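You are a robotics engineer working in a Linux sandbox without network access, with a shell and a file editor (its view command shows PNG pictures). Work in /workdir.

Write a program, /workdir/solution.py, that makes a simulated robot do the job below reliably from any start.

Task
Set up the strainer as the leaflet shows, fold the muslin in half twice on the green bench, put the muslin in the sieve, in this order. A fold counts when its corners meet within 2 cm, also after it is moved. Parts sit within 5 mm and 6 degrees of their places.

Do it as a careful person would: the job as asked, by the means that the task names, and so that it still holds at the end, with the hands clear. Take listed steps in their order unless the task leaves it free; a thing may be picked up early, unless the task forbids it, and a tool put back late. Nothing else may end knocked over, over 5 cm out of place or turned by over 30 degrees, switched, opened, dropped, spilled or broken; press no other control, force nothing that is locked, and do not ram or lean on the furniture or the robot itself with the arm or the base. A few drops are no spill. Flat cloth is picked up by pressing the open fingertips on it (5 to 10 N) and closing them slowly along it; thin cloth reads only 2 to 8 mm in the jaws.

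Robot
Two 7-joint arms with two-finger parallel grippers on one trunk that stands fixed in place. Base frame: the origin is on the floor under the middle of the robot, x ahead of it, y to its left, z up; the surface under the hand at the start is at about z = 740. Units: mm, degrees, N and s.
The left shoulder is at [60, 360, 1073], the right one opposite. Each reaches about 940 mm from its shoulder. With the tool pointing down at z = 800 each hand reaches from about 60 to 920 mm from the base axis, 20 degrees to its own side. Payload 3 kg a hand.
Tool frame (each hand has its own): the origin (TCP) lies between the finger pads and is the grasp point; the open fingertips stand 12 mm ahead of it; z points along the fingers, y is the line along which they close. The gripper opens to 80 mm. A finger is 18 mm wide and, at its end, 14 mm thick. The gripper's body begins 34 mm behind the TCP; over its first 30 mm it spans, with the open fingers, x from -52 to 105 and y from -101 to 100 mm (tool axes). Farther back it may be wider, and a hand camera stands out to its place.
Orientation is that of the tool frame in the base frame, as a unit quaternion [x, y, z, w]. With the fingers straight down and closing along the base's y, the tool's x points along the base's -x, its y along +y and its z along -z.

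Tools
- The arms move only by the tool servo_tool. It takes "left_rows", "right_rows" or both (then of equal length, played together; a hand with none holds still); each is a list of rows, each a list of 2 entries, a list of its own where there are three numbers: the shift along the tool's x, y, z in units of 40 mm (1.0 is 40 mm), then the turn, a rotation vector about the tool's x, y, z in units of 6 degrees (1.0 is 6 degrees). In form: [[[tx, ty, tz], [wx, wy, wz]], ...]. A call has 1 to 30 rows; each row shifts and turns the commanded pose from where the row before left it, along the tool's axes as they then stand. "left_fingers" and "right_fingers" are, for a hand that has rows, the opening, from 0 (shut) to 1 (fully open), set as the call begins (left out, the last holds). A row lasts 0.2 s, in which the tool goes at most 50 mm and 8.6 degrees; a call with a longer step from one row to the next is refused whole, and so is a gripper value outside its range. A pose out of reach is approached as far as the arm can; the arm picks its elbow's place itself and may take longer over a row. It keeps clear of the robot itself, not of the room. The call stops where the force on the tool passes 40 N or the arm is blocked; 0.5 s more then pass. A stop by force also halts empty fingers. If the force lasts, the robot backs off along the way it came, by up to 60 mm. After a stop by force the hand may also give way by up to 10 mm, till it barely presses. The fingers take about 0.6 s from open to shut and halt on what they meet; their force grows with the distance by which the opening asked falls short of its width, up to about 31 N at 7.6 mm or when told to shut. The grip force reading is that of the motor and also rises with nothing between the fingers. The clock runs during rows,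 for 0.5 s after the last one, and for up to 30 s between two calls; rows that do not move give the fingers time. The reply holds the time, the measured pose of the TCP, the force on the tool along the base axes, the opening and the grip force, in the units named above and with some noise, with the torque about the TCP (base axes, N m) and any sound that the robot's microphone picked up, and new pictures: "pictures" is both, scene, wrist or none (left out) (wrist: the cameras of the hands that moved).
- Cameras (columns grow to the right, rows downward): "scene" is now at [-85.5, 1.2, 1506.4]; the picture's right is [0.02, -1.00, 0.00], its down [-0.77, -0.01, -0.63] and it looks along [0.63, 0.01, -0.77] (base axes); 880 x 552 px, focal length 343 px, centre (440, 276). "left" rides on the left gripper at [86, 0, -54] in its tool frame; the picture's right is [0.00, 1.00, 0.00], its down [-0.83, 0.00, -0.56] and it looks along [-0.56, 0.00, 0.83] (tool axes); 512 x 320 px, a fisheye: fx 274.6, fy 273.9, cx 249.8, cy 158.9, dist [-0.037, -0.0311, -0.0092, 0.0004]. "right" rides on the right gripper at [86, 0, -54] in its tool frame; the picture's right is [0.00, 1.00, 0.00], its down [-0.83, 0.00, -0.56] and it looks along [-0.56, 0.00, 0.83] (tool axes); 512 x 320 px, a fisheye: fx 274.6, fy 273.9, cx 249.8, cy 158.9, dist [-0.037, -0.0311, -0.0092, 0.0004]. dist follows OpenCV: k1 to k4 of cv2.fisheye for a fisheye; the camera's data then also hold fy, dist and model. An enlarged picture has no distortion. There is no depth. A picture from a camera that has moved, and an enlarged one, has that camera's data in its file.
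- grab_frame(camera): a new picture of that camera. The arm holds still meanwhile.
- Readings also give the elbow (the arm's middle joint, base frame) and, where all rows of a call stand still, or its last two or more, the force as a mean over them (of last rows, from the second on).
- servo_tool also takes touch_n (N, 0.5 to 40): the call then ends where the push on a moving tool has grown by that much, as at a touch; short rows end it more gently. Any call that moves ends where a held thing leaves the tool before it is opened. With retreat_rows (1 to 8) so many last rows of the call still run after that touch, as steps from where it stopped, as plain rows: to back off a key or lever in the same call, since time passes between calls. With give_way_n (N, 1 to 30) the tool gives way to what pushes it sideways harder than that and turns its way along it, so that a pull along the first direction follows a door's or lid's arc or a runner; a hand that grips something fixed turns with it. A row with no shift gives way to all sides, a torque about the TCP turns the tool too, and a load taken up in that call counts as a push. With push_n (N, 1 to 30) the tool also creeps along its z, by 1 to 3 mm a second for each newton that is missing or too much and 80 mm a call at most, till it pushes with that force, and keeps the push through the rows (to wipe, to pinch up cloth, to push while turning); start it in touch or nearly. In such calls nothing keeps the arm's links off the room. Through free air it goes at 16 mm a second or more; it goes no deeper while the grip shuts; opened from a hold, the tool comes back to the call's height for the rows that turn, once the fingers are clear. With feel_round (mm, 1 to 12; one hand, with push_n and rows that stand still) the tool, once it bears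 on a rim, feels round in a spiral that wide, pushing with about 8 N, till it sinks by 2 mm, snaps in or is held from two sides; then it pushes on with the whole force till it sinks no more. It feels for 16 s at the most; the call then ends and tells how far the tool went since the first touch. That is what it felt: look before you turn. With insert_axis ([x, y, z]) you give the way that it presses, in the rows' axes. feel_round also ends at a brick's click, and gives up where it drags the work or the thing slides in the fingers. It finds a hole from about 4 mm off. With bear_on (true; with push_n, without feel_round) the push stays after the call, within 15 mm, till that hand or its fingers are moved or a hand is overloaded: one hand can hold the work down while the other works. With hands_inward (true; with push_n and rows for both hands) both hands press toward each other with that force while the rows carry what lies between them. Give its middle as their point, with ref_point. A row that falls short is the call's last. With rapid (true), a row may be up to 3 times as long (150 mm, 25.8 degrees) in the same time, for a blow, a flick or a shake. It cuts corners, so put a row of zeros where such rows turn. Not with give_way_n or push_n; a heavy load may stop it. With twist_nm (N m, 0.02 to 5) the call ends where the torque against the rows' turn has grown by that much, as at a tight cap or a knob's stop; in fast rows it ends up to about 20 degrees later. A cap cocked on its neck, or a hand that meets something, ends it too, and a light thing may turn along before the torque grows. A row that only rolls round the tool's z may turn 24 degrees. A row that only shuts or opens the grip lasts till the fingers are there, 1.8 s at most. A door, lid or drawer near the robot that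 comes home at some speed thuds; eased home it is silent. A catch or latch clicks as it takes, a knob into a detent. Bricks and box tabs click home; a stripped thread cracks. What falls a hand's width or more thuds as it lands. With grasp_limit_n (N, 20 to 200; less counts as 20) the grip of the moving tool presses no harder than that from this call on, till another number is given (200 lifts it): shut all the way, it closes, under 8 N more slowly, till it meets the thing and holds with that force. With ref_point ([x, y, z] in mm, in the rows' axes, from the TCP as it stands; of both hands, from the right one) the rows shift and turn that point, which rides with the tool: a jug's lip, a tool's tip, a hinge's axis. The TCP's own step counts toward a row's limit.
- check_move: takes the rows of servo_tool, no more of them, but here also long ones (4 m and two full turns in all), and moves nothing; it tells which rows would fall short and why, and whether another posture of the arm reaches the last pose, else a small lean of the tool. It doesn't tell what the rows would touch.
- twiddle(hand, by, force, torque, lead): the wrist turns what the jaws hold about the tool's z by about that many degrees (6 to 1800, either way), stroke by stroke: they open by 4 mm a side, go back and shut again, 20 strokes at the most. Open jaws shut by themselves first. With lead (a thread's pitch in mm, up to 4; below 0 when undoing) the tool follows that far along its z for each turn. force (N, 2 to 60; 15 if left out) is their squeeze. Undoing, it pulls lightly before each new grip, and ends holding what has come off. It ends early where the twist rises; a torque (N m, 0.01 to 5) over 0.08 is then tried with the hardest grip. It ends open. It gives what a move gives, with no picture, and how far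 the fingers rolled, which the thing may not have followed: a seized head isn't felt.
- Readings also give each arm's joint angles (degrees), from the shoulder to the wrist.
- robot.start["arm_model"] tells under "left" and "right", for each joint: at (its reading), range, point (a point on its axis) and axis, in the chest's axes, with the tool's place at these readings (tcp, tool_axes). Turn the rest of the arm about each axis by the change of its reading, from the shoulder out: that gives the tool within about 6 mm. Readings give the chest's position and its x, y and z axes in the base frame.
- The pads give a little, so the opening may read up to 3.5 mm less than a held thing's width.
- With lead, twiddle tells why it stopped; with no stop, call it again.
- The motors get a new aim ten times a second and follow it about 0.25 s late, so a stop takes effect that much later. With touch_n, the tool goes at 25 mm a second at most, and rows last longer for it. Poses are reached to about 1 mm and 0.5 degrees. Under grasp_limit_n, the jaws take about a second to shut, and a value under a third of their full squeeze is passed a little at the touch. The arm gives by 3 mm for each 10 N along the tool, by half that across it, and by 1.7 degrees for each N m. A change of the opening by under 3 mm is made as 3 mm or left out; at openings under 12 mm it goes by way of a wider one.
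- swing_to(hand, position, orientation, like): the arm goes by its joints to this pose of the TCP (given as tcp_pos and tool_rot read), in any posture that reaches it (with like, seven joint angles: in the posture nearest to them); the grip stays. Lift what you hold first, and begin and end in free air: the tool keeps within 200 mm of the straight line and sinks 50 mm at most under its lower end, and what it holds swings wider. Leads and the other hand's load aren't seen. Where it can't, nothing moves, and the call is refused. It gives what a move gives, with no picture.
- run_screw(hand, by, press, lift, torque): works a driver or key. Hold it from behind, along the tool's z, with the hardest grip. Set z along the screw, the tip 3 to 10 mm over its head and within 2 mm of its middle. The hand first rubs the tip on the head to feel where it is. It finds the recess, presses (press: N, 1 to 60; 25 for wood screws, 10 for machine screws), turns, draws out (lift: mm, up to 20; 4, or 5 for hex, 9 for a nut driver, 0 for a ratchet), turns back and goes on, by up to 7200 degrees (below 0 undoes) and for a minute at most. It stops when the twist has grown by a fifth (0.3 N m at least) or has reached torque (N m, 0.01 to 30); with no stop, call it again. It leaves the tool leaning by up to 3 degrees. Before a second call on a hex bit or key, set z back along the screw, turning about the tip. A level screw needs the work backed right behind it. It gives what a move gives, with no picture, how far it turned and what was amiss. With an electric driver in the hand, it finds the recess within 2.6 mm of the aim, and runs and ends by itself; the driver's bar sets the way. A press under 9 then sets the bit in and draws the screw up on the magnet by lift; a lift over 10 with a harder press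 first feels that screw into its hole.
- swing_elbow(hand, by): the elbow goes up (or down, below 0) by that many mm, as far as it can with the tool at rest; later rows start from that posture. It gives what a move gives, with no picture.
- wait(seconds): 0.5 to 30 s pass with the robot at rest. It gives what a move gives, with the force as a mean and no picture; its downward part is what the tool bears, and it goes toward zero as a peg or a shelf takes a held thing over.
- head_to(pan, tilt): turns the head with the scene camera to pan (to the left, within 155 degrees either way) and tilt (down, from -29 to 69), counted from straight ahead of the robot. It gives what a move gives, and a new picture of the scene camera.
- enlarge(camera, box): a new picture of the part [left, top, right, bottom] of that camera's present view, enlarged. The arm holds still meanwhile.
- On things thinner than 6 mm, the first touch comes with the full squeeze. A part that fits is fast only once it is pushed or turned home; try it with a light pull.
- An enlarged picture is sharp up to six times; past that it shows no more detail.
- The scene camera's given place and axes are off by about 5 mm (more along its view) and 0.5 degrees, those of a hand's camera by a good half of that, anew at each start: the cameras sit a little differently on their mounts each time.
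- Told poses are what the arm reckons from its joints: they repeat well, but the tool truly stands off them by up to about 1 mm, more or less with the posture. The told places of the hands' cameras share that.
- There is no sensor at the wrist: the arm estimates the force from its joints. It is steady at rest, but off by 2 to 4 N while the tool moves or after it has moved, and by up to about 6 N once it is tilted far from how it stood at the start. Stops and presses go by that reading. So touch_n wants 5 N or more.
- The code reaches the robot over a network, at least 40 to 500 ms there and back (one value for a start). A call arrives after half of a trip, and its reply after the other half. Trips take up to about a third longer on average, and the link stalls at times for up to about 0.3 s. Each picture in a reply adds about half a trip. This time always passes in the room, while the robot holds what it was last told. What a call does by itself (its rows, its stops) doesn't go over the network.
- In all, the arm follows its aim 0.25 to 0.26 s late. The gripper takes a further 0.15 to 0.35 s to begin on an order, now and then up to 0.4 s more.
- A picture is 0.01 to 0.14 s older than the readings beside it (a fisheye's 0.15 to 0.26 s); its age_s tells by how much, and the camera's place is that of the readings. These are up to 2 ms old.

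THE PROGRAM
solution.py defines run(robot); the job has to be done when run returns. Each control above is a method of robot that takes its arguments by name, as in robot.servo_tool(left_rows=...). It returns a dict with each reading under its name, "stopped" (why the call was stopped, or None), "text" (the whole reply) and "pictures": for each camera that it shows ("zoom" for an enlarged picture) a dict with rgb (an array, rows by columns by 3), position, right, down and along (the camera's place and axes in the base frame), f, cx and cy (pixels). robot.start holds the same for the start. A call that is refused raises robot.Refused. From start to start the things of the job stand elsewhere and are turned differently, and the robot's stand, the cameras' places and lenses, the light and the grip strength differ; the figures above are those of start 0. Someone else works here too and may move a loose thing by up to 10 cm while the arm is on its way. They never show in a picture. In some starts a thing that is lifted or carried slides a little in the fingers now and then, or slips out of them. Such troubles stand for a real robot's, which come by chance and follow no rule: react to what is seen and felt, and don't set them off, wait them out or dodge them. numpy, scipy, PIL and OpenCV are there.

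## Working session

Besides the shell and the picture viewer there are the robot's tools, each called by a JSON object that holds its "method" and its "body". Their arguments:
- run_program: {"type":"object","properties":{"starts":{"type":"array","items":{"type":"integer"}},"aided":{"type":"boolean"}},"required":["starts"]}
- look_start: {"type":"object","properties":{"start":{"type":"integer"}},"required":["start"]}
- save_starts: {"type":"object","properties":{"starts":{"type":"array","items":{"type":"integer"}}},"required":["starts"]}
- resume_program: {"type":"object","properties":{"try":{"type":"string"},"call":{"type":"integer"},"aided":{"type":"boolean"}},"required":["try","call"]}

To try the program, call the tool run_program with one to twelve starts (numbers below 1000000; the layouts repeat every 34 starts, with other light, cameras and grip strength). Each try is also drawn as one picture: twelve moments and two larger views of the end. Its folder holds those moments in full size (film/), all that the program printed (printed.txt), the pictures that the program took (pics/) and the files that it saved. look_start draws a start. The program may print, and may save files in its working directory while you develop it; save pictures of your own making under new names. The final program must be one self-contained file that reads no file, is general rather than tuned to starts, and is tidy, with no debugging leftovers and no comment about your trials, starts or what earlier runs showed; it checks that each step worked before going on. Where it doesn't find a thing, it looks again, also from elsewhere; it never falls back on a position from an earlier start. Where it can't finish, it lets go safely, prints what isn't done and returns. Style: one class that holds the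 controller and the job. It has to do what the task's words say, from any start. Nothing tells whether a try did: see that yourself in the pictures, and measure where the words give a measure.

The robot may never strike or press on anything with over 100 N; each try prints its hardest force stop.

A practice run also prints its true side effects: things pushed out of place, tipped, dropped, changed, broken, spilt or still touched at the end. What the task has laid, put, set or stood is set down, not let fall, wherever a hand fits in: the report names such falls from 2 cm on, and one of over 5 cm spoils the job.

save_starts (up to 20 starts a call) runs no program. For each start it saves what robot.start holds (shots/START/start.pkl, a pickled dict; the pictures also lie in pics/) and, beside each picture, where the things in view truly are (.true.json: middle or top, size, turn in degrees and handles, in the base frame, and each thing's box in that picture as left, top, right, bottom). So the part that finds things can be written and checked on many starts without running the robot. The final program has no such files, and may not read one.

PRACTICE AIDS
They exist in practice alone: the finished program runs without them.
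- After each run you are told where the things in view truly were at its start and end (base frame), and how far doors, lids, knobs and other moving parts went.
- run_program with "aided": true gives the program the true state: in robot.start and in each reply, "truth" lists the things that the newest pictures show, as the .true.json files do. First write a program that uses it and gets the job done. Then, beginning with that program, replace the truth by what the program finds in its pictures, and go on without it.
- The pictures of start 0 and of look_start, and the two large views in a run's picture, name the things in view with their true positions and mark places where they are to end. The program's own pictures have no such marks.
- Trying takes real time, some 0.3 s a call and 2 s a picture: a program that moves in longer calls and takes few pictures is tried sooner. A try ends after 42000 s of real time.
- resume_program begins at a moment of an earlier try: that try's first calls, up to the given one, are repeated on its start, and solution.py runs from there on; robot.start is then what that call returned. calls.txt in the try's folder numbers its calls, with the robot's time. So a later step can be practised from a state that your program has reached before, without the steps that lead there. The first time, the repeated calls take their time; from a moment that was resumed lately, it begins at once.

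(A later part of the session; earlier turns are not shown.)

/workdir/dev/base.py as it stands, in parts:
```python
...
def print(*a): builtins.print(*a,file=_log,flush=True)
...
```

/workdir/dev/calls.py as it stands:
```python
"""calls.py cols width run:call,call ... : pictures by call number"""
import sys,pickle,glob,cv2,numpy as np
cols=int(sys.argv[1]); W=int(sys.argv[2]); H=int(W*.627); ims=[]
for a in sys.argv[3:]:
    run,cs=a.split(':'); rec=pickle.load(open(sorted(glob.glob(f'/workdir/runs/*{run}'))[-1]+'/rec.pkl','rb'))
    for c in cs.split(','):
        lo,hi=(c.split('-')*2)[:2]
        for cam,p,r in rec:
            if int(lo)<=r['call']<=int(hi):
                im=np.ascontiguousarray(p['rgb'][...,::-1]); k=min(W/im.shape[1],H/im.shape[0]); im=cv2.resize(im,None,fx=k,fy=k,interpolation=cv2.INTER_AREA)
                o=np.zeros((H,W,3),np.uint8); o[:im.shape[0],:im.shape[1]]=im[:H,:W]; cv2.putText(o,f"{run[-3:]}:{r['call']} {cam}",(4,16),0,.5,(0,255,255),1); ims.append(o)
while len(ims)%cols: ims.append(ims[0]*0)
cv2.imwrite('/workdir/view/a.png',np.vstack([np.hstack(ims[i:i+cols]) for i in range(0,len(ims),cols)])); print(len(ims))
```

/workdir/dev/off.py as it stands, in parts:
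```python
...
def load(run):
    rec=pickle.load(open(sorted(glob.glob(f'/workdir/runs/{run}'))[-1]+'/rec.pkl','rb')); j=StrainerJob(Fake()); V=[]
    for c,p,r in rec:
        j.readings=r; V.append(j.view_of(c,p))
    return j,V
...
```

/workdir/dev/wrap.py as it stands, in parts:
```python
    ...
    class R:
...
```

```bash
cd /workdir && cat runs/121_start4101/log.txt | cut -c1-220; cat runs/121_start4094/log.txt | cut -c1-220 | head -30; cat dev/full.py | head -80
```

```text
[12 20s] mounts {'scene': [-0.77, 2.21, 9.0, 0.32, 0.21, 0.21], 'left': [0.33, 1.41, -1.15, 0.0, -0.34, -0.1], 'right': [1.92, 1.97, -0.73, 0.23, -0.29, -0.09]} [ 790.3 -481.   739.9] [88.9 -0.   0. ] m0.97
[14 26s] survey [ 790 -481  740]0.99 [679 256 740]0.98 [ 513 -132  759]0.97 [487 303 759]0.96 [ 557 -467  759]0.95
[15 26s] take r bearer 513 -132 759 g -62 0 
[31 51s]   rub 2.0 [-0.3  0.1  9.5] [ 4.9 -0.2  0. ]
[36 62s]   held [ 1.4  0.1 -3.8] [-0.1  0.4 -0.1]
[45 75s] survey [ 791 -481  740]0.98 [679 256 740]0.98 [ 866 -482  814]0.97 [487 303 759]0.96 [ 557 -467  759]0.95
[46 75s] take r bearer 557 -467 759 g -62 0 
[56 93s]   held [-3.2  0.9 14.4] [-1.1 17.1  0.2]
[61 98s]   held [-3.4  0.  18.1] [-0.5 15.7 -0.2]
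[61 98s]   rub 2.0 [-2.7 -0.5 12.4] [-0.7 -1.2  0.4]
[66 109s]   held [-3.5  0.2 17.2] [-1.  15.9 -0.1]
[75 124s] survey [ 791 -453  740]0.90 [679 256 740]0.98 [ 866 -454  814]0.97 [487 303 759]0.96 [ 791 -453  814]0.95
[76 124s] take r bearer 487 303 759 g -62 0 
[100 164s] survey [ 791 -453  740]0.96 [679 256 740]0.98 [ 866 -453  814]0.97 [ 716 -452  814]0.96 [ 791 -453  814]0.95
[101 164s] take r sieve 679 256 740 g 0 0 
[105 173s] PRINT Setback: the sieve is not where it was seen
[108 181s] hunt [677. 257. 740.]
[114 194s]   found [759.9 253.6 740. ] [58.1  0.   0. ] m0.99 [ 790.9 -452.5  813.9] [89.5 -0.   0. ] m0.95
[114 194s] survey [ 791 -453  740]0.96 [760 254 740]0.99 [ 866 -453  814]0.97 [ 716 -452  814]0.96 [ 791 -453  814]0.95
[115 194s] take l sieve 760 254 740 g 0 0 [684. 198.]
[133 222s] survey [ 791 -453  740]0.97 [684 198 740]0.98 [ 866 -453  814]0.97 [ 716 -452  814]0.96 [ 791 -453  814]0.95
[134 222s] take r sieve 684 198 740 g 0 0 
[144 237s] STOP stopped in row 3 (right hand): the held thing left the tool; the commanded pose is now the measured one
[144 238s] PRINT Setback: stopped in row 3 (right hand): the held thing left the tool; the commanded pose is now the measured one
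[147 245s] hunt [677. 151. 794.]
[153 260s]   found [686.  197.6 740. ] [-0.6 -0.  -0. ] m0.99 [ 790.9 -452.5  813.9] [89.5 -0.   0. ] m0.95
[153 260s] survey [ 791 -453  740]0.98 [686 198 740]0.99 [ 866 -453  814]0.97 [ 716 -452  814]0.96 [ 791 -453  814]0.95
[156 260s] take r sieve 686 198 740 g 0 0 
[182 307s]   seated [ 0.3 -0.6  0.1] [-0.3  0.  -0. ] m0.99
[183 307s] survey [ 791 -453  740]0.96 [ 791 -453  823]0.99 [ 866 -454  814]0.97 [ 716 -453  814]0.96 [ 791 -453  814]0.95
[187 319s] front 459.8 444.0
[190 330s] survey [ 791 -453  740]0.96 [ 791 -453  823]0.99 [ 866 -454  814]0.97 [ 716 -453  814]0.96 [ 791 -453  814]0.95
[191 330s] cloth [[565,-6],[624,-235],[841,-196],[805,50]] a0.53 m61 s20 
[201 353s] survey [ 791 -453  740]0.96 [ 791 -453  823]0.99 [ 866 -454  814]0.97 [ 716 -453  814]0.96 [ 791 -453  814]0.95
[202 353s] cloth [[474,196],[468,-117],[781,-134],[792,176]] a0.94 m11 s14 
[214 373s] survey [ 791 -453  740]0.96 [ 791 -453  823]0.99 [ 866 -454  814]0.97 [ 716 -453  814]0.96 [ 791 -453  814]0.95
[215 373s] cloth [[478,192],[484,-121],[800,-115],[795,198]] a0.95 m6 s10 
[224 391s]   jaws [2.1, 2.1]
[231 413s] survey [ 791 -453  740]0.96 [ 791 -453  823]0.99 [ 866 -454  814]0.97 [ 716 -453  814]0.96 [ 791 -453  814]0.95
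[232 413s] cloth [[458,36],[436,-116],[754,-116],[770,40]] a0.48 m15 s9 
[246 444s]   jaws [2.3]
[251 459s] survey [ 791 -453  740]0.96 [ 791 -453  823]0.99 [ 866 -454  814]0.97 [ 716 -453  814]0.96 [ 791 -453  814]0.95
[252 459s] cloth [[630,39],[616,-116],[757,-117],[775,38]] a0.23 m15 s12 
[267 500s] survey [ 791 -453  740]0.96 [ 791 -453  823]0.99 [ 866 -454  814]0.97 [ 716 -453  814]0.96 [ 791 -453  814]0.95
[268 500s] cloth [[447,-40],[423,-188],[580,-218],[616,-70]] a0.27 m8 s15 
[268 500s]   overhang 34
[282 528s]   jaws [3.2]
[285 536s]   jaws [3.2]
[294 558s] inspect 12
[296 562s] survey [ 791 -453  740]0.96 [ 791 -453  823]0.99 [ 866 -454  814]0.97 [ 716 -453  814]0.96 [ 791 -453  814]0.95
[296 562s] PRINT The job is done.
[297 562s] END
[12 22s] mounts {'scene': [6.78, 1.28, 1.39, -0.29, 0.11, 0.02], 'left': [1.85, 2.44, 0.91, 0.4, -0.32, -0.23], 'right': [1.05, -0.12, 4.71, -0.05, 0.12, 0.11]} [ 699.5 -487.7  740.1] [85.4 -0.  -0. ] m0.92
[14 30s] survey [ 699 -488  740]0.90 [663 217 740]0.96 [ 452 -112  759]0.96 [ 495 -473  759]0.94 [461 245 759]0.94
[15 30s] take r bearer 452 -112 759 g -62 0 
[28 56s]   rub 2.0 [ 0.1 -0.2  3.7] [ 0.  -1.8  0. ]
[41 81s] survey [ 699 -488  740]0.94 [663 217 740]0.95 [ 773 -494  814]0.96 [ 495 -473  759]0.95 [461 245 759]0.95
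[42 81s] take r bearer 461 245 759 g -62 0 
[65 129s] survey [ 699 -489  740]0.94 [663 217 740]0.96 [ 774 -495  814]0.96 [ 495 -473  759]0.95 [ 699 -489  814]0.95
[66 129s] take r bearer 495 -473 759 g -62 18 
[90 169s] survey [ 699 -489  740]0.93 [663 217 740]0.96 [ 774 -495  814]0.96 [ 624 -483  814]0.95 [ 699 -489  814]0.95
[91 169s] take r sieve 663 217 740 g 0 0 
[115 216s]   NOT seated [ 1.4  0.7 -0.1] [0.4 0.  0. ] m0.96
[116 216s] survey [ 699 -490  740]0.94 [ 698 -488  823]0.83 [ 774 -496  814]0.96 [ 624 -484  814]0.95 [ 699 -490  814]0.95
[117 216s] nudge right [ 0.7 -0.7  0. ]
[131 242s]   seated [-0.5  0.2 -0. ] [-0.  0.  0.] m0.83
[132 242s] survey [ 699 -490  740]0.92 [ 699 -490  823]0.83 [ 774 -496  814]0.96 [ 624 -484  814]0.95 [ 699 -490  814]0.95
[136 255s] front 410.0 396.0
[138 260s] survey [ 699 -490  740]0.92 [ 699 -490  823]0.83 [ 774 -496  814]0.96 [ 624 -484  814]0.95 [ 699 -490  814]0.95
[139 260s] cloth [[514,-6],[573,-236],[789,-196],[754,49]] a0.53 m61 s20 
[149 287s] survey [ 699 -490  740]0.92 [ 699 -490  823]0.83 [ 774 -496  814]0.96 [ 624 -484  814]0.95 [ 699 -490  814]0.95
[150 287s] cloth [[433,170],[421,-144],[734,-168],[751,142]] a0.95 m10 s14 
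[162 314s] survey [ 699 -490  740]0.92 [ 699 -490  823]0.83 [ 774 -496  814]0.96 [ 624 -484  814]0.95 [ 699 -490  814]0.95
[163 314s] cloth [[426,185],[432,-128],[749,-128],[744,190]] a0.96 m7 s10 
[172 335s]   jaws [2.1, 2.1]
[180 361s] survey [ 699 -490  740]0.92 [ 699 -490  823]0.83 [ 774 -496  814]0.96 [ 624 -484  814]0.95 [ 699 -490  814]0.95
[181 361s] cloth [[406,110],[386,-43],[705,-46],[722,113]] a0.48 m14 s8 
[195 397s]   jaws [2.1]
[200 413s] survey [ 699 -490  740]0.92 [ 699 -490  823]0.83 [ 774 -496  814]0.96 [ 624 -484  814]0.95 [ 699 -490  814]0.95
[201 413s] cloth [[586,116],[558,-40],[710,-46],[724,110]] a0.24 m16 s11 
[216 455s] survey [ 699 -490  740]0.92 [ 699 -490  823]0.83 [ 774 -496  814]0.96 [ 624 -484  814]0.95 [ 699 -490  814]0.95
[217 455s] cloth [[405,36],[380,-114],[536,-143],[572,7]] a0.26 m6 s7 
def run(robot):
    j=StrainerJob(robot); trace(j)
    try:
        j.run(); j.zoom_on(j.sieve['pose'][:3,3],170); j.L('END')
    except Exception: log(*[l for l in traceback.format_exc().splitlines() if "^" not in l][-3:])
    finally: dump(j)
```

View /workdir/runs/121_start4101/film.png

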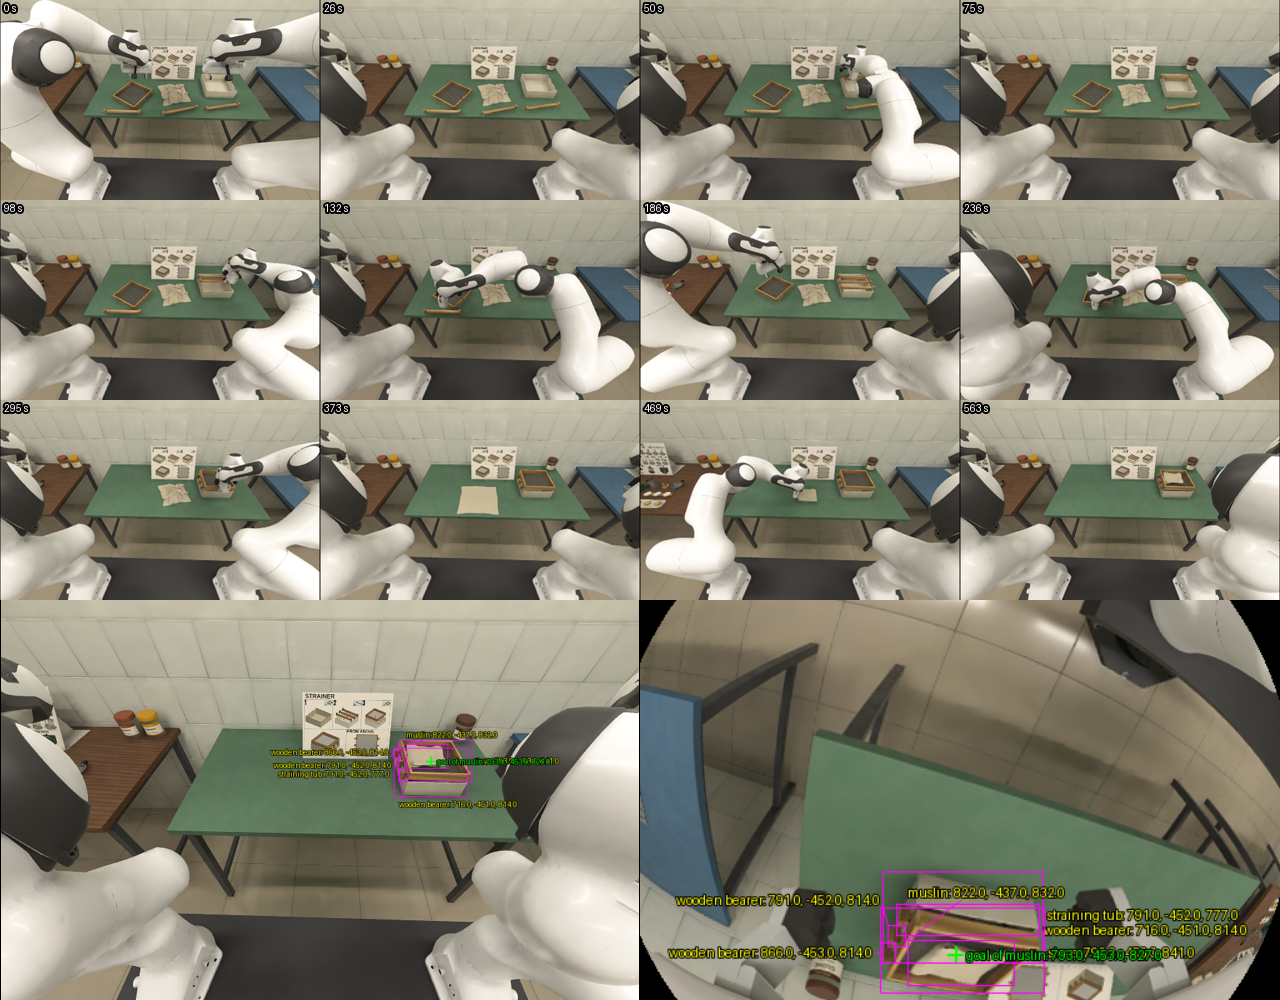

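```bash
cd /workdir && sed -n 55,76p runs/121_start4101/calls.txt | cut -c1-260; ls runs/121_start4101/ runs/121_start4101/pics | head -80; cat dev/wrap.py
```

```text
55 93.1 s servo_tool
56 93.2 s grab_frame
57 94.8 s servo_tool
58 95.8 s servo_tool
59 97.6 s servo_tool
60 98.3 s servo_tool
61 98.4 s grab_frame
62 104.1 s servo_tool
63 105.4 s servo_tool
64 107.6 s servo_tool
65 109.2 s servo_tool
66 109.2 s grab_frame
67 111.1 s servo_tool
68 113.2 s servo_tool
69 113.3 s grab_frame
70 115.5 s servo_tool
71 115.6 s grab_frame
72 118.8 s servo_tool
73 124.0 s swing_to
74 124.0 s enlarge
75 124.4 s enlarge
76 124.8 s check_move
runs/121_start4101/:
calls.txt
film
film.png
log.txt
pics
printed.txt
rec.pkl
solution.py
state.pkl

runs/121_start4101/pics:
000_left.json
000_left.png
000_right.json
000_right.png
000_scene.json
000_scene.png
002_scene.json
002_scene.png
003_zoom.json
003_zoom.png
006_left.json
006_left.png
007_right.json
007_right.png
009_left.json
009_left.png
010_right.json
010_right.png
013_left.json
013_left.png
014_right.json
014_right.png
017_zoom.json
017_zoom.png
021_right.json
021_right.png
023_right.json
023_right.png
027_right.json
027_right.png
032_right.json
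032_right.png
038_right.json
038_right.png
045_right.json
045_right.png
048_right.json
048_right.png
051_right.json
051_right.png
055_zoom.json
055_zoom.png
056_zoom.json
056_zoom.png
060_right.json
060_right.png
062_right.json
062_right.png
066_right.json
066_right.png
070_right.json
070_right.png
076_right.json
076_right.png
082_right.json
082_right.png
086_right.json
086_right.png
088_right.json
088_right.png
092_zoom.json
092_zoom.png
093_zoom.json
093_zoom.png
097_right.json
097_right.png
099_right.json
099_right.png


# ======== development wrapper ========
import builtins, pickle, time, traceback
np.set_printoptions(precision=1, suppress=True, linewidth=200)
_log = open('log.txt', 'a')
def log(*a): builtins.print(*a, file=_log, flush=True)
def desc(t):
    P = t['pose']; e = Rotation.from_matrix(P[:3, :3]).as_euler('ZYX', degrees=True)
    return f"{P[:3,3]} {e} m{t['match']:.2f}"
def trace(j, save=True):
    """log the job's steps"""
    j.rec = []
    def hook(name, before=None, after=None):
        f = getattr(j, name)
        def g(*a, **k):
            if before: before(*a, **k)
            r = f(*a, **k)
            if after: after(r, *a, **k)
            return r
        setattr(j, name, g)
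    j.hook = hook; j.calls = 0; j.truth = []
    class R:
        Refused = j.robot.Refused
        def __init__(s, r): s.r = r; s.start = r.start
        def __getattr__(s, n):
            def f(**k):
                j.calls += 1; r = getattr(s.r, n)(**k)
                if r.get('truth') and r.get('pictures'): j.truth = r['truth']['things'] if isinstance(r['truth'], dict) else r['truth']
                if r.get('stopped') and 'asked' not in r['stopped']: L('STOP', r['stopped'][:120])
                for key in r:
                    if not any(x in key for x in ('tcp_pos','tool_rot','ft_','opening','grip_force','joint','elbow','chest','head','truth','pictures','text','stopped','time_s','mean force','taken','stops so far','times;','allow a turn','every row','hardest press','would fall')): L('EXTRA', key, r[key])
                return r
            return f
    j.robot = R(j.robot)
    def L(*a): log(f"[{j.calls} {j.readings['time_s']:.0f}s]", *a)
    j.L = L
    globals()['print'] = lambda *a: L('PRINT', *a)
    if save: hook('view_of', before=lambda c, p: j.rec.append((c, p, dict({k: v for k, v in j.readings.items() if k not in ('pictures', 'arm_model')}, call=j.calls, truth=j.truth))))
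    hook('calibrate', after=lambda r, v: L('mounts', {k: m.round(2).tolist() for k, m in j.mounts.items()}, desc(j.tub)))
    hook('survey', after=lambda r: L('survey', *[f"{t['pose'][:3,3].round().astype(int)}{t['match']:.2f}" for t in j.things()]))
    hook('take', before=lambda p: L('take', p['hand'][0], p['thing']['shape']['name'], *p['thing']['pose'][:3, 3].round().astype(int), 'g', int(p['hold'][0, 3]), round(turn_vector(relative(p['hold'], p['come']))[0]), p['spot'][:2, 3] if 'spot' in p else ''))
    hook('lead', before=lambda p: L('tip up' if len(p['path'])>3 else 'slide', p['hand'], p['tool'][:3, 3], p['end'][:3, 3]))
    hook('nudge', before=lambda p: L('nudge', p['hand'], (p['end']-p['tool'])[:3,3]))
    hook('hunt', before=lambda v, s: L('hunt', *[x.round() for x in s]), after=lambda r, *a: L('  found', *[('TOPPLED ' if t['shape'] is TOPPLED else '') + desc(t) for t in [j.sieve, j.bearers[-1]]]))
    def held(r, *a, **k):
        D = j.load['held'] @ j.load['hold']
        if np.abs(D[:3, 3]).max() > 3.5 or np.abs(turn_vector(D)).max() > 3 or j.load['thing']['match'] < .6: L('  held', D[:3, 3], turn_vector(D))
    hook('see_load', after=held)
    hook('rub_in', before=lambda g, s: L('  rub', s, relative(g, j.load['thing']['pose'])[:3, 3], turn_vector(relative(g, j.load['thing']['pose']))))
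    hook('confirm_seat', after=lambda r, h, t, s, **k: (t is j.sieve or t.get('seat') is None or off_by(t, j.tub['pose'] @ s)>3) and L('  seated' if t.get('seat') is not None else '  NOT seated', desc(dict(t, pose=relative(j.tub['pose'] @ s, t['pose'])))))
    ms=misshape
    def ins(*a): globals()['misshape']=lambda c,s:(L('inspect',round(ms(c,s))),ms(c,s))[1]
    hook('inspect',before=ins)
    def cl(r):
        m = [t for t in j.truth if t['name'] == 'muslin' and 'own_corners' in t]
        I = lambda v: str(np.round(v).astype(int).tolist()).replace(' ', '')
        L('cloth', I(r[:, :2]), f"a{j.cloth['area'] / CLOTH ** 2:.2f} m{min(misshape(r,s) for s in (OPEN,STRIP,PACKET)):.0f} s{sticking_out(j.cloth['points'],r):.0f}", 'T ' + I(np.array(m[0]['own_corners']) - [0, 0, 740]) if m else '')
    hook('see_cloth', after=cl)
    hook('lay_in_sieve', before=lambda r: L('  overhang', round(j.overhang(r[1]))))
    hook('raise_elbow', before=lambda h: L('  raise elbow', h, np.round(j.readings[h+'_joint angles'])))
    def posture(r, goals, o):
        for h in goals:
            q=np.round(j.readings[h+'_joint angles']).astype(int)
            if abs(q[2])>100 or abs(q[4])>75: L('  posture', h, j.pose(h)[:2,3].round(), q)
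    hook('come_to_cloth', after=posture)
    hook('feel_front', after=lambda r: L('front', j.front, j.area[0, 0]))
    hook('feel_cloth', before=lambda hs, *a, **k: L('  jaws', [j.opening(h) for h in hs], *([np.round(j.readings['right_elbow'])] if j.readings['right_elbow'][0] < -50 else [])))
def dump(j):
    pickle.dump(j.rec, open('rec.pkl', 'wb'))
    pickle.dump({k: getattr(j, k) for k in ('mounts', 'area', 'front', 'cloth_map', 'tall_map')} | {'poses': [t['pose'] for t in j.things()]}, open('state.pkl', 'wb'))
```

```bash
cd /workdir && cat src/20_room.py src/90_job.py
```

```text
# ---------------------------------------------------------------- room for the hands

MAP_CELL = 4.0
MAP = ground_grid((0, -1100), (1300, 1100), MAP_CELL)
TALL_FRONT = BENCH + 150         # what is not recognised counts as a jar at its front,
TALL = BENCH + 270               # and rises from there to the height of the leaning leaflet
REACH = 788.0                    # from the shoulder to the wrist
WRIST_RANGE = 150.0
EASY, HOPELESS = 3.5, 16.0       # bounds on the cost of a way to take a part
PARKED = {hand: tool_pose([300, 640 * SIDE[hand], 1120], -20 * SIDE[hand]) for hand in HANDS}
PARKED_JOINTS = [-49, -33, 0, 144, 0, 69, -69]
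# A posture with the elbow outward and all joints off their ends, for a hand straight ahead of its shoulder.
OPEN_JOINTS = np.array([-38, 30, 45, 100, -24, 60, 0])


# The gripper's body with its flanks, its camera and the wrist from below, in the tool's frame.
BODY = np.vstack([lattice((-52, 52), (-101, 101), (-34, -34)),
                  *(lattice((-52, 52), (y, y), (-50, -82), 16) for y in (-101, 101)),
                  lattice((52, 108), (-28, 28), (-34, -34)),
                  lattice((-85, 85), (-85, 85), (-140, -140), 24)])


def fingertips(opening):
    return np.vstack([lattice((-9, 9), (s * opening / 2, s * (opening / 2 + 14)), (TIP, TIP), 7)
                      for s in (-1, 1)])


def map_cells(points):
    cells = np.round((points - MAP[0, 0])[..., :2] / MAP_CELL).astype(int)
    return tuple(np.moveaxis(np.clip(cells, 0, np.subtract(MAP.shape[:2], 1)), -1, 0))


def headroom(heights, points):
    """The least height of the points over what lies under them."""
    return (points[:, 2] - heights[map_cells(points)]).min()


def wrist_turn(hand, pose):
    """About how far the last joint stands from the middle of its range."""
    return wrap(tool_yaw(pose) - bearing(pose[:3, 3] - shoulder(hand)) + 45 * SIDE[hand])


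def wrist(pose):
    return place(pose, [0, 0, -200])


def stretch_of(hand, pose):
    return np.linalg.norm(wrist(pose) - shoulder(hand))


def crowding(hand, pose):
    """By how much the wrist is nearer to the shoulder than the elbow can fold."""
    drop = shoulder(hand)[2] - wrist(pose)[2]
    return 88 + np.sqrt(max(232 ** 2 - drop ** 2, 0)) - span(wrist(pose), shoulder(hand))


def in_reach(hand, pose, reach=REACH):
    return (crowding(hand, pose) <= 0 and stretch_of(hand, pose) <= reach
            and span(wrist(pose), shoulder(hand) * [1, -1, 1]) > 235
            and abs(wrist_turn(hand, pose)) < WRIST_RANGE)


def leaned_in(hand, pose, most=25.0, reach=REACH - 25):
    """The pose with the wrist tipped toward the shoulder, or away, as far as the reach calls for."""
    lean = np.clip(np.array([stretch_of(hand, pose) - reach, crowding(hand, pose) + 5]) / 3.3, 0, most)
    toward = unit(level(shoulder(hand) - pose[:3, 3], 0))
    return frame(pose[:3, 3], turn(np.cross(UP, toward) * (lean[0] - lean[1])) @ pose[:3, :3])


def sweep(hand, start, goal, bow=0, pace=150):
    """Poses from start to goal, turning the way that the wrist allows, bowed toward the robot."""
    azimuths = [bearing(pose[:3, 3] - shoulder(hand)) for pose in (start, goal)]
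    yaw = wrist_turn(hand, goal) - wrist_turn(hand, start) + azimuths[1] - azimuths[0]
    unturned = frame(goal[:3, 3], turn(-UP * yaw) @ goal[:3, :3])
    length = max(np.linalg.norm(goal[:3, 3] - start[:3, 3]) + 2 * abs(bow), 4.6 * abs(yaw))
    poses = []
    for share in np.linspace(0, 1, int(length / pace) + 2):
        pose, bulge = between(start, unturned, share), np.sin(np.pi * share)
        pose = frame(pose[:3, 3] - bow * bulge * AHEAD, turn(UP * yaw * share) @ pose[:3, :3])
        outward = unit(level(pose[:3, 3] - shoulder(hand), 0))
        poses.append(shifted(pose, outward * np.clip(350 - stretch_of(hand, pose), 0, 160 * bulge)))
    return poses


def symmetries(shape):
    return [frame(0, turn(UP * yaw)) for yaw in range(0, 360, shape["period"])]


def off_by(thing, pose):
    """How far the ends of a part lie from where they would at this pose."""
    marks = np.array([(120, 0, 0), (-120, 0, 0), (0, 120, 0), (0, -120, 0)])[:len(symmetries(thing["shape"]))]
    return min(np.linalg.norm(place(relative(pose, thing["pose"] @ same), marks) - marks, axis=1).max()
               for same in symmetries(thing["shape"]))


def coincide(thing, other):
    return off_by(thing, other["pose"]) < BAR - 3


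def rest_at(z, views, thing, others):
    """Fit a part that all but lies level at this height again, as resting there."""
    resting = frame(level(thing["pose"][:3, 3], z), turn(UP * bearing(thing["pose"][:3, 0])))
    if off_by(thing, resting) < 4.5 and thing["pose"][2, 2] > 0.98:
        thing.update(pose=resting, freedom=FLAT)
        fit(views, [thing], others, reaches=(6, 3, 3))


def lies_under(thing, other):
    edges = thing["shape"]["edges"]
    points = place(relative(other["pose"], thing["pose"]), edges[:, 0] - 2 * (edges[:, 1] + edges[:, 2]))
    upward = other["pose"][2:3, :3]
    return np.isfinite(first_hits(points[:, None, None], upward, other["shape"]["boxes"])).any()


def lies_flat(shape, pose):
    return pose[2, 2] > 0.995 and pose[2, 3] < shape["rest"] + 3


# The tool's pose, in a bearer's frame, on the end of the bar and leaning out over the block.
NECK_GRIP = tool_pose([100, 0, 8], 0, 33 * AHEAD)


def wing_grip(shape, side):
    """The tool's pose, in a bearer's frame, on the wing of an end block and leaning out to this side."""
    spot, lean = ([130.5, side * 17.2, -1.5], 42) if shape is TOPPLED else ([130.5, 0, 13], 20)
    return tool_pose(spot, 90 * side, lean * side * LEFT) @ frame([0, 0, -TIP])


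def tipping(side):
    """The tool's poses, in a toppled bearer's frame, that stand it up."""
    pivot = frame([0, -side * BLOCK / 2, -BAR / 2])
    grip = relative(pivot, wing_grip(TOPPLED, side))
    return [pivot @ frame(0, turn(AHEAD * side * angle)) @ grip for angle in range(0, 81, 5)]


# ---------------------------------------------------------------- handling cloth

# Stations of the hand in the second fold: share of the way, height, forward lean.
FOLDING_OVER = ((0.03, 15, -13), (0.09, 25, 11), (0.2, 36, 25), (0.36, 43, 28),
                (0.55, 45, 26), (0.75, 42, 20), (0.92, 30, 16), (1, 17, 15))
# Stations of the hand with the packet: distance from where it lies, height, share of HANG, forward lean.
LIFTING_OFF = ((15, 40, 0.3, -10), (60, 110, 0.6, 0), (100, 180, 0.85, 0), (110, 245, 0.85, 0))
LAYING_IN = ((275, 235, 0.8, 0), (270, 210, 0.8, 0), (235, 168, 0.7, 5), (185, 130, 0.65, 10),
             (125, 95, 0.6, 15), (75, 72, 0.6, 15), (40, 56, 0.55, 12), (16, 34, 0.35, 10), (0, 14, 0.1, 10))


def tip_pose(point, height, yaw, lean=(0, 0, 0)):
    """A tool pose given by the place of the fingertips and their height over the bench."""
    return tool_pose(level(point, BENCH + height), yaw, lean) @ frame([0, 0, -TIP])


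def hand_pair(back, middle, height, yaw=0.0, lean=0.0):
    """Both hands back to back at the ends of a crease, the left one toward the heading yaw.

    They lean back and to the left as given, the left one more where its reach calls for it.
    """
    arm = heading(yaw) * (CLOTH / 2 - 21)
    far = [tip_pose(middle + arm, height, yaw - 180, (-back, lean + more, 0)) for more in range(30)]
    return {"left": next((pose for pose in far if stretch_of("left", pose) < REACH - 3), far[-1]),
            "right": tip_pose(middle - arm, height, yaw, (-back, lean, 0))}


def in_step(stations):
    return {hand: [station[hand] for station in stations] for hand in stations[0]}


def scoop_pose(spot, ahead, height, tilt, opening=0.0):
    """Jaws tipped toward the robot, given by the tip of the nearer pad as counted from a spot."""
    return tip_pose(spot + ahead * AHEAD, height, 90, -tilt * AHEAD) @ frame([0, -opening / 2, 0])


def pushing_pose(middle, behind, course):
    """Fingertips on the bench behind a point; they trail, so as not to jam, till they head for the robot."""
    lean = 14 * abs(heading(course)[1])
    return tip_pose(middle - behind * heading(course), 0.4 + lean / 8, course, lean * heading(course))


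def hanging_pose(point, height, yaw, share, side, lean):
    """The hand on the packet's corner, from lying square to yaw (share 0) to hanging (share 1)."""
    yaw += side * share * HANG
    return tip_pose(point, height, yaw, share * HANG * heading(yaw) + lean)


def laying_arc(top, bottom):
    """Shares of the way and heights by which hanging cloth is laid down trailing."""
    angles = np.linspace(0, np.pi / 2, 10)
    return list(zip(0.75 * np.sin(angles) + angles / (2 * np.pi), bottom + (top - bottom) * np.cos(angles)))


class StrainerJob:
    """The controller of both arms and the job that it does with them."""

    def __init__(self, robot):
        self.robot = robot
        self.mishaps = (RuntimeError, ValueError, IndexError, robot.Refused)
        self.readings = dict(robot.start)
        self.mounts = {camera: np.zeros(6) for camera in MOUNT}
        self.bench_tints = {}
        self.overview = None
        self.area = None
        self.front = None
        self.tub = self.sieve = None
        self.bearers = []
        self.cloth_map = self.tall_map = np.zeros(MAP.shape[:2], bool)
        self.cloth = None
        self.pulls = chain([(0, 1)], cycle([(3, 1), (0, 2)]))
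        self.open_side = -90.0
        self.ledge = OVERHANG
        self.load = None
        self.grips_tried = []

    # ------------------------------------------------------------ moving

    def pose(self, hand):
        axes = Rotation.from_quat(self.readings[hand + "_tool_rot"]).as_matrix()
        return frame(self.readings[hand + "_tcp_pos"], axes)

    def opening(self, hand):
        return self.readings[hand + "_opening"]

    def servo(self, **arguments):
        """One call of the arms. Tells whether it ended at a touch; any other stop is an error."""
        reply = self.robot.servo_tool(**arguments)
        self.readings.update(reply)
        touched = "touch_n" in arguments and "asked" in (reply["stopped"] or "")
        if reply["stopped"] and not touched:
            raise RuntimeError(reply["stopped"])
        return touched

    def move(self, paths, step=49, opening=None, settle=0, **options):
        """Lead the hands, in step, through their poses by at most step mm a row."""
        paths = {hand: [self.pose(hand), *np.reshape(path, (-1, 4, 4))]
                 for hand, path in paths.items()}
        rows = {hand: [] for hand in paths}
        for leg in range(1, max(map(len, paths.values()))):
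            ends = {hand: (path + [path[-1]] * leg)[leg - 1:leg + 1] for hand, path in paths.items()}
            count = int(max(max(np.linalg.norm(b[:3, 3] - a[:3, 3]) / step,
                                np.linalg.norm(turn_vector(relative(a, b))) / 8.4)
                            for a, b in ends.values())) + 1
            for hand, (a, b) in ends.items():
                rows[hand] += [between(a, b, (i + 1) / count) for i in range(count)]
        rows = {hand: rows_through([paths[hand][0], *poses] + poses[-1:] * settle)
                for hand, poses in rows.items()}
        for first in range(0, max(map(len, rows.values())), 30):
            arguments = {hand + "_rows": rows[hand][first:first + 30] for hand in rows}
            if opening is not None and first == 0:
                arguments.update({hand + "_fingers": opening / 80 for hand in rows})
            if self.servo(**arguments, **options):
                return True
        if any(span(path[-1][:3, 3], self.pose(hand)[:3, 3]) > 12 for hand, path in paths.items()):
            raise RuntimeError("an arm fell short of its goal")
        return False

    def set_fingers(self, hands, opening, rows=4, **options):
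        for hand in hands:
            options.update({hand + "_rows": [STILL] * rows, hand + "_fingers": opening / 80})
        self.servo(**options)

    def shift(self, hands, by, **options):
        return self.move({hand: shifted(self.pose(hand), by) for hand in hands}, **options)

    def route(self, hand, goal, heights, load=(), margin=40):
        """Poses that take a hand and the points of its load over everything, the lowest way."""
        points = np.vstack([BODY, fingertips(self.opening(hand)), np.reshape(load, (-1, 3))])
        routes = []
        for bow in (0, -70, 70, 140, 210) if len(load) else (0,):
            poses = sweep(hand, self.pose(hand), goal, bow, 32 if len(load) else 37)
            if bow > 0 and min(pose[0, 3] for pose in poses) < min(self.area[0, 0] + 70, poses[0][0, 3]):
                continue
            levels = [pose[2, 3] + max(margin - headroom(heights, place(pose, points)), 0)
                      for pose in poses]
            levels = ndimage.maximum_filter1d(levels, 3)
            apart = np.abs(np.arange(len(poses)) - np.arange(len(poses))[:, None])
            levels = (levels - 30 * apart).max(1)
            routes.append((levels.max() + abs(bow) / 7, list(map(at_height, poses, levels))))
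        return min(routes, key=lambda route: route[0])[1] + [goal]

    def travel(self, goals, **options):
        heights = self.heights(24)
        goals = {hand: goal for hand, goal in goals.items()
                 if not np.allclose(place(goal, BODY), place(self.pose(hand), BODY), atol=3)
                 or options}
        if goals:
            self.move({hand: self.route(hand, goal, heights) for hand, goal in goals.items()},
                      **options)

    def can_follow(self, hand, poses):
        """Whether the arm could go through these poses from where it is."""
        poses = [self.pose(hand), *poses]
        path = poses[:1] + [pose for a, b in zip(poses, poses[1:]) for pose in sweep(hand, a, b, 0, 220)[1:]]
        return "every row" in self.robot.check_move(**{hand + "_rows": rows_through(path)[:30]})["text"]

    def swing(self, hand, goal, posture):
        self.readings.update(self.robot.swing_to(
            hand=hand, position=goal[:3, 3].tolist(), like=posture,
            orientation=Rotation.from_matrix(goal[:3, :3]).as_quat().tolist()))

    def swing_in(self, hand, goal):
        """Take a parked arm over the bench in the posture that suits work near its front edge."""
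        inward = -SIDE[hand] * bearing(goal[:3, 3] - shoulder(hand))
        self.swing(hand, goal, (OPEN_JOINTS + inward * np.eye(7)[0]).tolist())

    def park(self, hands=HANDS):
        """Take the arms out of the way and out of the head's view; by their joints where rows fall short."""
        try:
            self.travel({hand: PARKED[hand] for hand in hands})
        except RuntimeError:
            if self.readings["stopped"] or any(self.pose(hand)[2, 3] < BENCH + 190 for hand in hands):
                raise
        for hand in hands:
            if np.abs(np.subtract(self.readings[hand + "_joint angles"], PARKED_JOINTS)).max() > 25:
                self.swing(hand, PARKED[hand], PARKED_JOINTS)

    def raise_elbow(self, hand):
< truncated lines 317-338 >
...= [level(shoulder(hand)), *self.joint_places(hand), place(tool, [0, 0, -240])]
            clouds = [np.vstack([a + 115 * ball, b + 115 * ball]) for a, b in zip(joints, joints[1:])]
            for cloud in clouds + [place(tool, np.vstack([BODY, fingertips(80)]))]:
                cloud = cloud[(cloud - eye[:3, 3]) @ eye[:3, 2] > 20]
                if len(cloud):
                    cv2.fillConvexPoly(mask, cv2.convexHull(np.int32(project(view, cloud)).T.copy()), 1)
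        return mask > 0

    def view_of(self, camera, picture):
        """A picture with its camera's place and the colour of each pixel."""
        smooth = cv2.GaussianBlur(np.float32(picture["rgb"]), (0, 0), 0.7)
        logs = np.log(smooth + 4)
        tint = logs[..., ::2] - logs[..., 1:2]
        green = (tint.sum(2) < -0.35) & (tint[..., 0] < -0.1) & (tint[..., 1] < -0.05)
        if green.mean() > 0.02:
            self.bench_tints[camera] = np.median(tint[green], 0)
        if camera not in self.bench_tints:
            raise RuntimeError("the green bench is not in view")
        tint -= self.bench_tints[camera]
        colours = TINT_COLOURS[((TINTS ** 2).sum(1) - 2 * tint @ TINTS.T).argmin(2)]
        colours[smooth.max(2) < 14] = UNSEEN
        axes = Rotation.from_matrix(np.transpose([picture[k] for k in ("right", "down", "along")]))
        view = dict(picture, camera=camera, mount=self.mounts[camera], hand=[], smooth=smooth,
                    told=frame(picture["position"], axes.as_matrix()), colours=colours)
        if camera in HANDS:
            view["hand"] = [part(hand_shape(self.opening(camera)), self.pose(camera))]
        else:
            colours[self.arms_mask(view) & ndimage.binary_opening(colours == CREAM, iterations=2)] = UNSEEN
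        return view

    def look(self, camera):
        return self.view_of(camera, self.robot.grab_frame(camera=camera)["pictures"][camera])

    def zoom(self, low, high):
        """The head's enlarged view of a rectangle of the bench and what stands on it."""
        corners = list(product(*zip(low[:2], high[:2]), (BENCH, BENCH + 90)))
        columns, rows = project(self.overview, corners)
        height, width = self.overview["colours"].shape
        box = np.clip([columns.min(), rows.min(), columns.max(), rows.max()], 0, [width, height] * 2)
        reply = self.robot.enlarge(camera="scene", box=box.astype(int).tolist())
        return self.view_of("scene", reply["pictures"]["zoom"])

    def zoom_on(self, point, radius):
        return self.zoom(point - radius, point + radius)

    def things(self, *without):
        return [thing for thing in (self.tub, self.sieve, *self.bearers)
                if thing is not None and not any(thing is other for other in without)]

    def heights(self, margin, *without, cloth=True):
        """A map of the top of everything, each thing widened by the margin."""
        heights = np.full(self.tall_map.shape, BENCH, np.float32)
        if cloth:
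            heights[self.cloth_map] += 30
        rise = np.cumsum(self.tall_map, axis=0)[self.tall_map] * MAP_CELL
        heights[self.tall_map] = np.minimum(TALL_FRONT + rise, TALL)
        for hand in HANDS:
            cv2.circle(heights, np.int32(map_cells(shoulder(hand))[::-1]), int(100 / MAP_CELL), TALL, -1)
        for thing in self.things(*without):
            for box in thing["shape"]["boxes"]:
                corners = place(thing["pose"], list(product(*box.T)))
                layer = np.zeros_like(heights)
                cv2.fillConvexPoly(layer, cv2.convexHull(np.int32(map_cells(corners)[::-1]).T.copy()),
                                   corners[:, 2].max())
                heights = np.maximum(heights, layer)
        size = 2 * round(margin / MAP_CELL) + 1
        return cv2.dilate(heights, cv2.getStructuringElement(cv2.MORPH_ELLIPSE, (size, size)))

    def find_bench(self):
        green = ndimage.binary_opening(colours_at(self.overview, MAP) == GREEN, iterations=4)
        pieces, _ = ndimage.label(green)
        points = MAP[green & (np.bincount(pieces.ravel())[pieces] > 0.15 * green.sum())]
        if not len(points):
            raise RuntimeError("the green bench is not in view")
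        self.area = np.percentile(points[:, :2], [0.5, 99.5], axis=0)

    def search(self, view, shape, count):
        """Up to count wooden parts of this shape that stand on the bench and are not known yet."""
        poses = likely_poses(view, shape, [WOOD], self.area, self.things(), count + 2)
        found = [part(shape, pose) for pose in poses]
        for thing in found:
            fit([view], [thing], self.things())
        found.sort(key=lambda thing: -thing["match"])
        return [thing for thing in found[:count] if thing["match"] > 0.55]

    def find_tub(self, view):
        """Search the bench for the tub with whatever has been seated on it."""
        riders = [thing for thing in self.things() if "seat" in thing]
        options = [part(TUB, pose) for pose in
                   likely_poses(view, TUB, [CREAM, WOOD] if self.tub else [CREAM], self.area, [], 3)]
        for option in options:
            if self.tub:
                option["pose"] = max((option["pose"] @ same for same in symmetries(TUB)),
                                     key=lambda pose: pose[:3, 0] @ self.tub["pose"][:3, 0])
            for reaches in ((24, 16, 10), (6, 3, 3)):
                seated = [part(rider["shape"], option["pose"] @ rider["seat"]) for rider in riders]
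                fit([view], [option], seated, reaches)
        options = [option for option in options if option["match"] > 0.5]
        if not options:
            raise RuntimeError("the tub is not to be seen")
        self.tub = max(options, key=lambda option: option["match"])
        if not riders:
            self.face_notches([view])

    def face_notches(self, views):
        """Of the tub's two pairs of walls, settle on the one that shows the notches."""
        options = [part(TUB, self.tub["pose"] @ frame(0, turn(UP * yaw))) for yaw in (0, 90)]
        for option in options:
            fit(views, [option], reaches=(3, 3))
        self.tub.update(max(options, key=lambda option: option["match"]))

    def track(self, view, thing):
        """Tells whether a part is still about where it was; keeps the finer pose if it has not moved."""
        before, marks = thing["pose"], thing["shape"]["edges"][:, 0]
        fit([view], [thing], self.things(thing), reaches=(8, 4, 3))
        if thing["match"] < 0.55 or np.abs(place(before, marks) - place(thing["pose"], marks)).max() < 3:
            thing["pose"] = before
        return thing["match"] >= 0.55

    def still_there(self, view, thing):
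        if "seat" not in thing:
            return "lost" not in thing and self.track(view, thing)
        thing["pose"] = self.tub["pose"] @ thing["seat"]
        return filled(view, thing, self.things(thing)) > 0.7

    def missing(self):
        return [SIEVE] * (self.sieve is None) + [BEARER] * (len(NOTCHES) - len(self.bearers))

    def survey(self):
        """Check where everything is, with the arms out of the head's view."""
        self.park()
        view = self.zoom(*self.area)
        if not self.track(view, self.tub):
            self.find_tub(view)
        gone = [thing for thing in self.things(self.tub) if not self.still_there(view, thing)]
        left = self.things(self.tub, *gone)
        self.sieve = next((thing for thing in left if thing["shape"] is SIEVE), None)
        self.bearers = [thing for thing in left if thing["shape"] is not SIEVE]
        if self.missing():
            self.hunt(view, [thing["pose"][:3, 3] for thing in gone])
        self.map_the_rest(view)

    def hunt(self, view, spots):
        """Look from all round for the missing parts, which may lie any way: at these spots, then all over."""
        front = self.area[0, 0]
        for x, y, _ in spots + [(front + 190, y, 0) for y in (-480, -200, 80, 360)]:
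            spot = level((np.clip(x, front + 100, 800), y), BENCH + 60)
            views = [view] + self.look_round({"left" if y > 0 else "right": spot})
            for shape in self.missing():
                self.make_out(views, spot, shape)
            if not self.missing():
                return
        raise RuntimeError(f"a {self.missing()[0]['name']} is nowhere to be seen")

    def make_out(self, views, spot, shape):
        options = [part(shape, pose, FREE) for cloud in stray_wood(views, spot, self.things())[:3]
                   for pose in free_poses(shape, cloud)]
        for reaches in ((20, 12, 6), (10, 6, 3, 3)):
            for option in options:
                fit(views, [option], self.things(), reaches)
            options = [option for option in options if not any(map(partial(coincide, option), self.bearers))]
            options = sorted(options, key=lambda option: -option["match"])[:4]
        if not options or options[0]["match"] < 0.6:
            return
        best = dict(options[0], freedom=FLAT)
        if shape is SIEVE:
            self.sieve = best
        else:
            best = right_way_up(best)
            self.bearers.append(best)
        rest_at(best["shape"]["rest"], views, best, self.things(best))

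    def map_the_rest(self, view):
        """Split what covers the bench besides the parts into the muslin and things to keep off."""
        colours = colours_at(view, MAP)
        rest = ((MAP[..., :2] > self.area[0] + 10) & (MAP[..., :2] < self.area[1] - 10)).all(2)
        rest &= (colours != GREEN) & (colours != UNSEEN)
        rest[rest] = np.isinf(cast(view, MAP[rest], self.things())[0])
        rest = ndimage.binary_opening(rest, iterations=3)
        pale = rest & (colours == CREAM)
        depth = ndimage.distance_transform_edt(pale) * MAP_CELL
        self.cloth_map = np.zeros_like(rest)
        if depth.max() > 28:
            seed = tuple(np.argwhere(depth > 28)[0])
            self.cloth_map = cloth_region(view, MAP, rest, seed)
        if (MAP[self.cloth_map, 0] > self.area[1, 0] - 30).any():
            self.cloth_map[:] = False
        self.tall_map = ndimage.binary_opening(rest & ~self.cloth_map, iterations=7)

    def look_round(self, spots):
        """Views from three sides of the spot that is given for each hand."""
        views = []
        for turned in (55, -45, -145):
            goals = {}
            for hand, spot in spots.items():
                yaw = bearing(spot - shoulder(hand)) + turned * SIDE[hand]
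                goals[hand] = leaned_in(hand, tool_pose(spot - 70 * heading(yaw) + UP * 210, yaw))
            self.travel(goals, opening=80, settle=2)
            views += [self.look(hand) for hand in spots]
        return views

    def calibrate(self, view):
        """Learn how the cameras sit on their mounts from views of the same parts from all round."""
        others = [self.sieve] if self.sieve else self.bearers
        spots = [place(thing["pose"], UP * thing["shape"]["boxes"][:, 1, 2].max())
                 for thing in (self.tub, *others)]
        spots.sort(key=lambda spot: spot[1])
        if spots[-1][1] - spots[0][1] < 350:
            raise RuntimeError("too few parts of the strainer are to be seen")
        views = [view] + self.look_round({"left": spots[-1], "right": spots[0]})
        fit(views, self.things(), reaches=(30, 30, 20, 12), cameras=["scene"])
        for reaches in ((10, 6, 4, 3), (4, 3, 3)):
            self.face_notches(views)
            fit(views, self.things(), reaches=reaches, cameras=MOUNT)
        self.find_bench()
        self.map_the_rest(view)

    # ------------------------------------------------------------ the whole job

    def get_bearings(self):
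        self.move({hand: [at_height(self.pose(hand), 1120), PARKED[hand]] for hand in HANDS})
        self.overview = self.look("scene")
        self.find_bench()
        view = self.zoom(*self.area)
        self.tub, self.sieve, self.bearers = None, None, []
        self.find_tub(view)
        self.sieve = next(iter(self.search(view, SIEVE, 1)), None)
        self.bearers = self.search(view, BEARER, len(NOTCHES))
        self.map_the_rest(view)
        self.calibrate(view)
        return True

    def let_go(self):
        """Set down what is still held, open the fingers and raise the hands."""
        if self.load and self.opening(self.load["hand"]) > 4:
            hand, origin = self.load["hand"], self.load["origin"]
            with suppress(RuntimeError):
                if span(self.pose(hand)[:3, 3], self.tool_for(origin, 0)[:3, 3]) > 15:
                    self.carry(origin, 25)
            with suppress(RuntimeError):
                self.move({hand: at_height(self.pose(hand), self.tool_for(origin, -3)[2, 3])}, touch_n=6)
            self.load["thing"]["pose"] = self.pose(hand) @ self.load["held"]
            self.release(hand, self.opening(hand))
        if self.load:
            self.load["thing"].update(lost=True, pose=self.pose(self.load["hand"]) @ self.load["held"])
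            self.load = None
        for hand in HANDS:
            elbow = self.readings[hand + "_elbow"]
            if elbow[0] < 0 and elbow[2] < shoulder(hand)[2] + 150:
                self.raise_elbow(hand)
        holding = [hand for hand in HANDS if self.front and 1 < self.opening(hand) < 14]
        if holding:
            middle = np.mean([self.pose(hand)[:3, 3] for hand in holding], axis=0)
            if middle[2] > BENCH + 50:
                self.shift(holding, level(self.work_place() - middle, 0), step=20)
                self.shift(holding, UP * (BENCH + 40 - middle[2]), step=20)
            self.set_fingers(holding, 40)
        low = [hand for hand in HANDS if self.pose(hand)[2, 3] < BENCH + 200]
        if low:
            self.move({hand: leaned_in(hand, shifted(self.pose(hand), UP * 90)) for hand in low}, step=20)

    def repeat(self, step, rounds):
        """Run a step, recovering from what goes wrong. Tells whether it came to report its work as done."""
        for _ in range(rounds):
            try:
                if step():
                    return True
            except self.mishaps as error:
                print(f"Setback: {error}")
                with suppress(*self.mishaps):
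                    self.let_go()
        return False

    def run(self):
        stages = [("find the things", self.get_bearings, 3),
                  ("set up the strainer", self.build_step, 30),
                  ("find the bench's edge", self.feel_front, 3),
                  ("fold the muslin twice and put it in the sieve", self.muslin_step, 50),
                  ("see the muslin lie folded in the sieve", self.inspect, 2)]
        while stages and self.repeat(*stages[0][1:]):
            stages.pop(0)
        for hand in HANDS:
            with suppress(*self.mishaps):
                self.park([hand])
        print("Not done: " + "; ".join(stage[0] for stage in stages) if stages else "The job is done.")


def run(robot):
    StrainerJob(robot).run()
```

```bash
cd /workdir && python3 dev/calls.py 3 420 121_start4101:53,56,61,66,69,71; python3 - <<'E'
import pickle,numpy as np
np.set_printoptions(precision=1,suppress=True)
from scipy.spatial.transform import Rotation as R
rec=pickle.load(open('runs/121_start4101/rec.pkl','rb'))
for c,p,r in rec:
    if 46<=r['call']<=72: print(c,r['call'],r['right_tcp_pos'],R.from_quat(r['right_tool_rot']).as_matrix()[:,[0,2]].T.round(2).tolist(),r['right_ft_force'],r['right_opening'])
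E
```

```text
6
right 48 [545.4, -406.4, 888.7] [[-0.2, 0.98, 0.01], [-0.0, 0.01, -1.0]] [0.1, -0.5, 1.9] 60.0
right 50 [545.8, -408.6, 796.6] [[-0.2, 0.98, -0.0], [0.0, -0.0, -1.0]] [1.3, -0.4, 1.0] 31.9
right 53 [545.9, -407.5, 759.8] [[-0.2, 0.98, -0.0], [0.0, -0.0, -1.0]] [-0.2, -2.1, 1.9] 18.1
right 56 [790.0, -542.7, 860.0] [[-0.02, -1.0, 0.0], [0.0, -0.0, -1.0]] [0.7, -3.5, 0.9] 17.3
right 61 [790.5, -527.0, 841.3] [[0.0, -0.96, -0.29], [0.02, 0.29, -0.96]] [-0.1, -0.9, 0.0] 17.1
right 66 [790.2, -521.5, 830.7] [[-0.0, -0.96, -0.29], [0.02, 0.29, -0.96]] [0.2, -0.3, 2.2] 17.5
right 69 [789.6, -532.2, 968.7] [[0.0, -0.96, -0.29], [0.03, 0.29, -0.96]] [-0.2, -0.8, -0.2] 32.5
right 71 [669.6, -531.6, 1008.9] [[0.0, -0.96, -0.29], [0.04, 0.29, -0.96]] [0.4, -1.2, -0.4] 32.5
```

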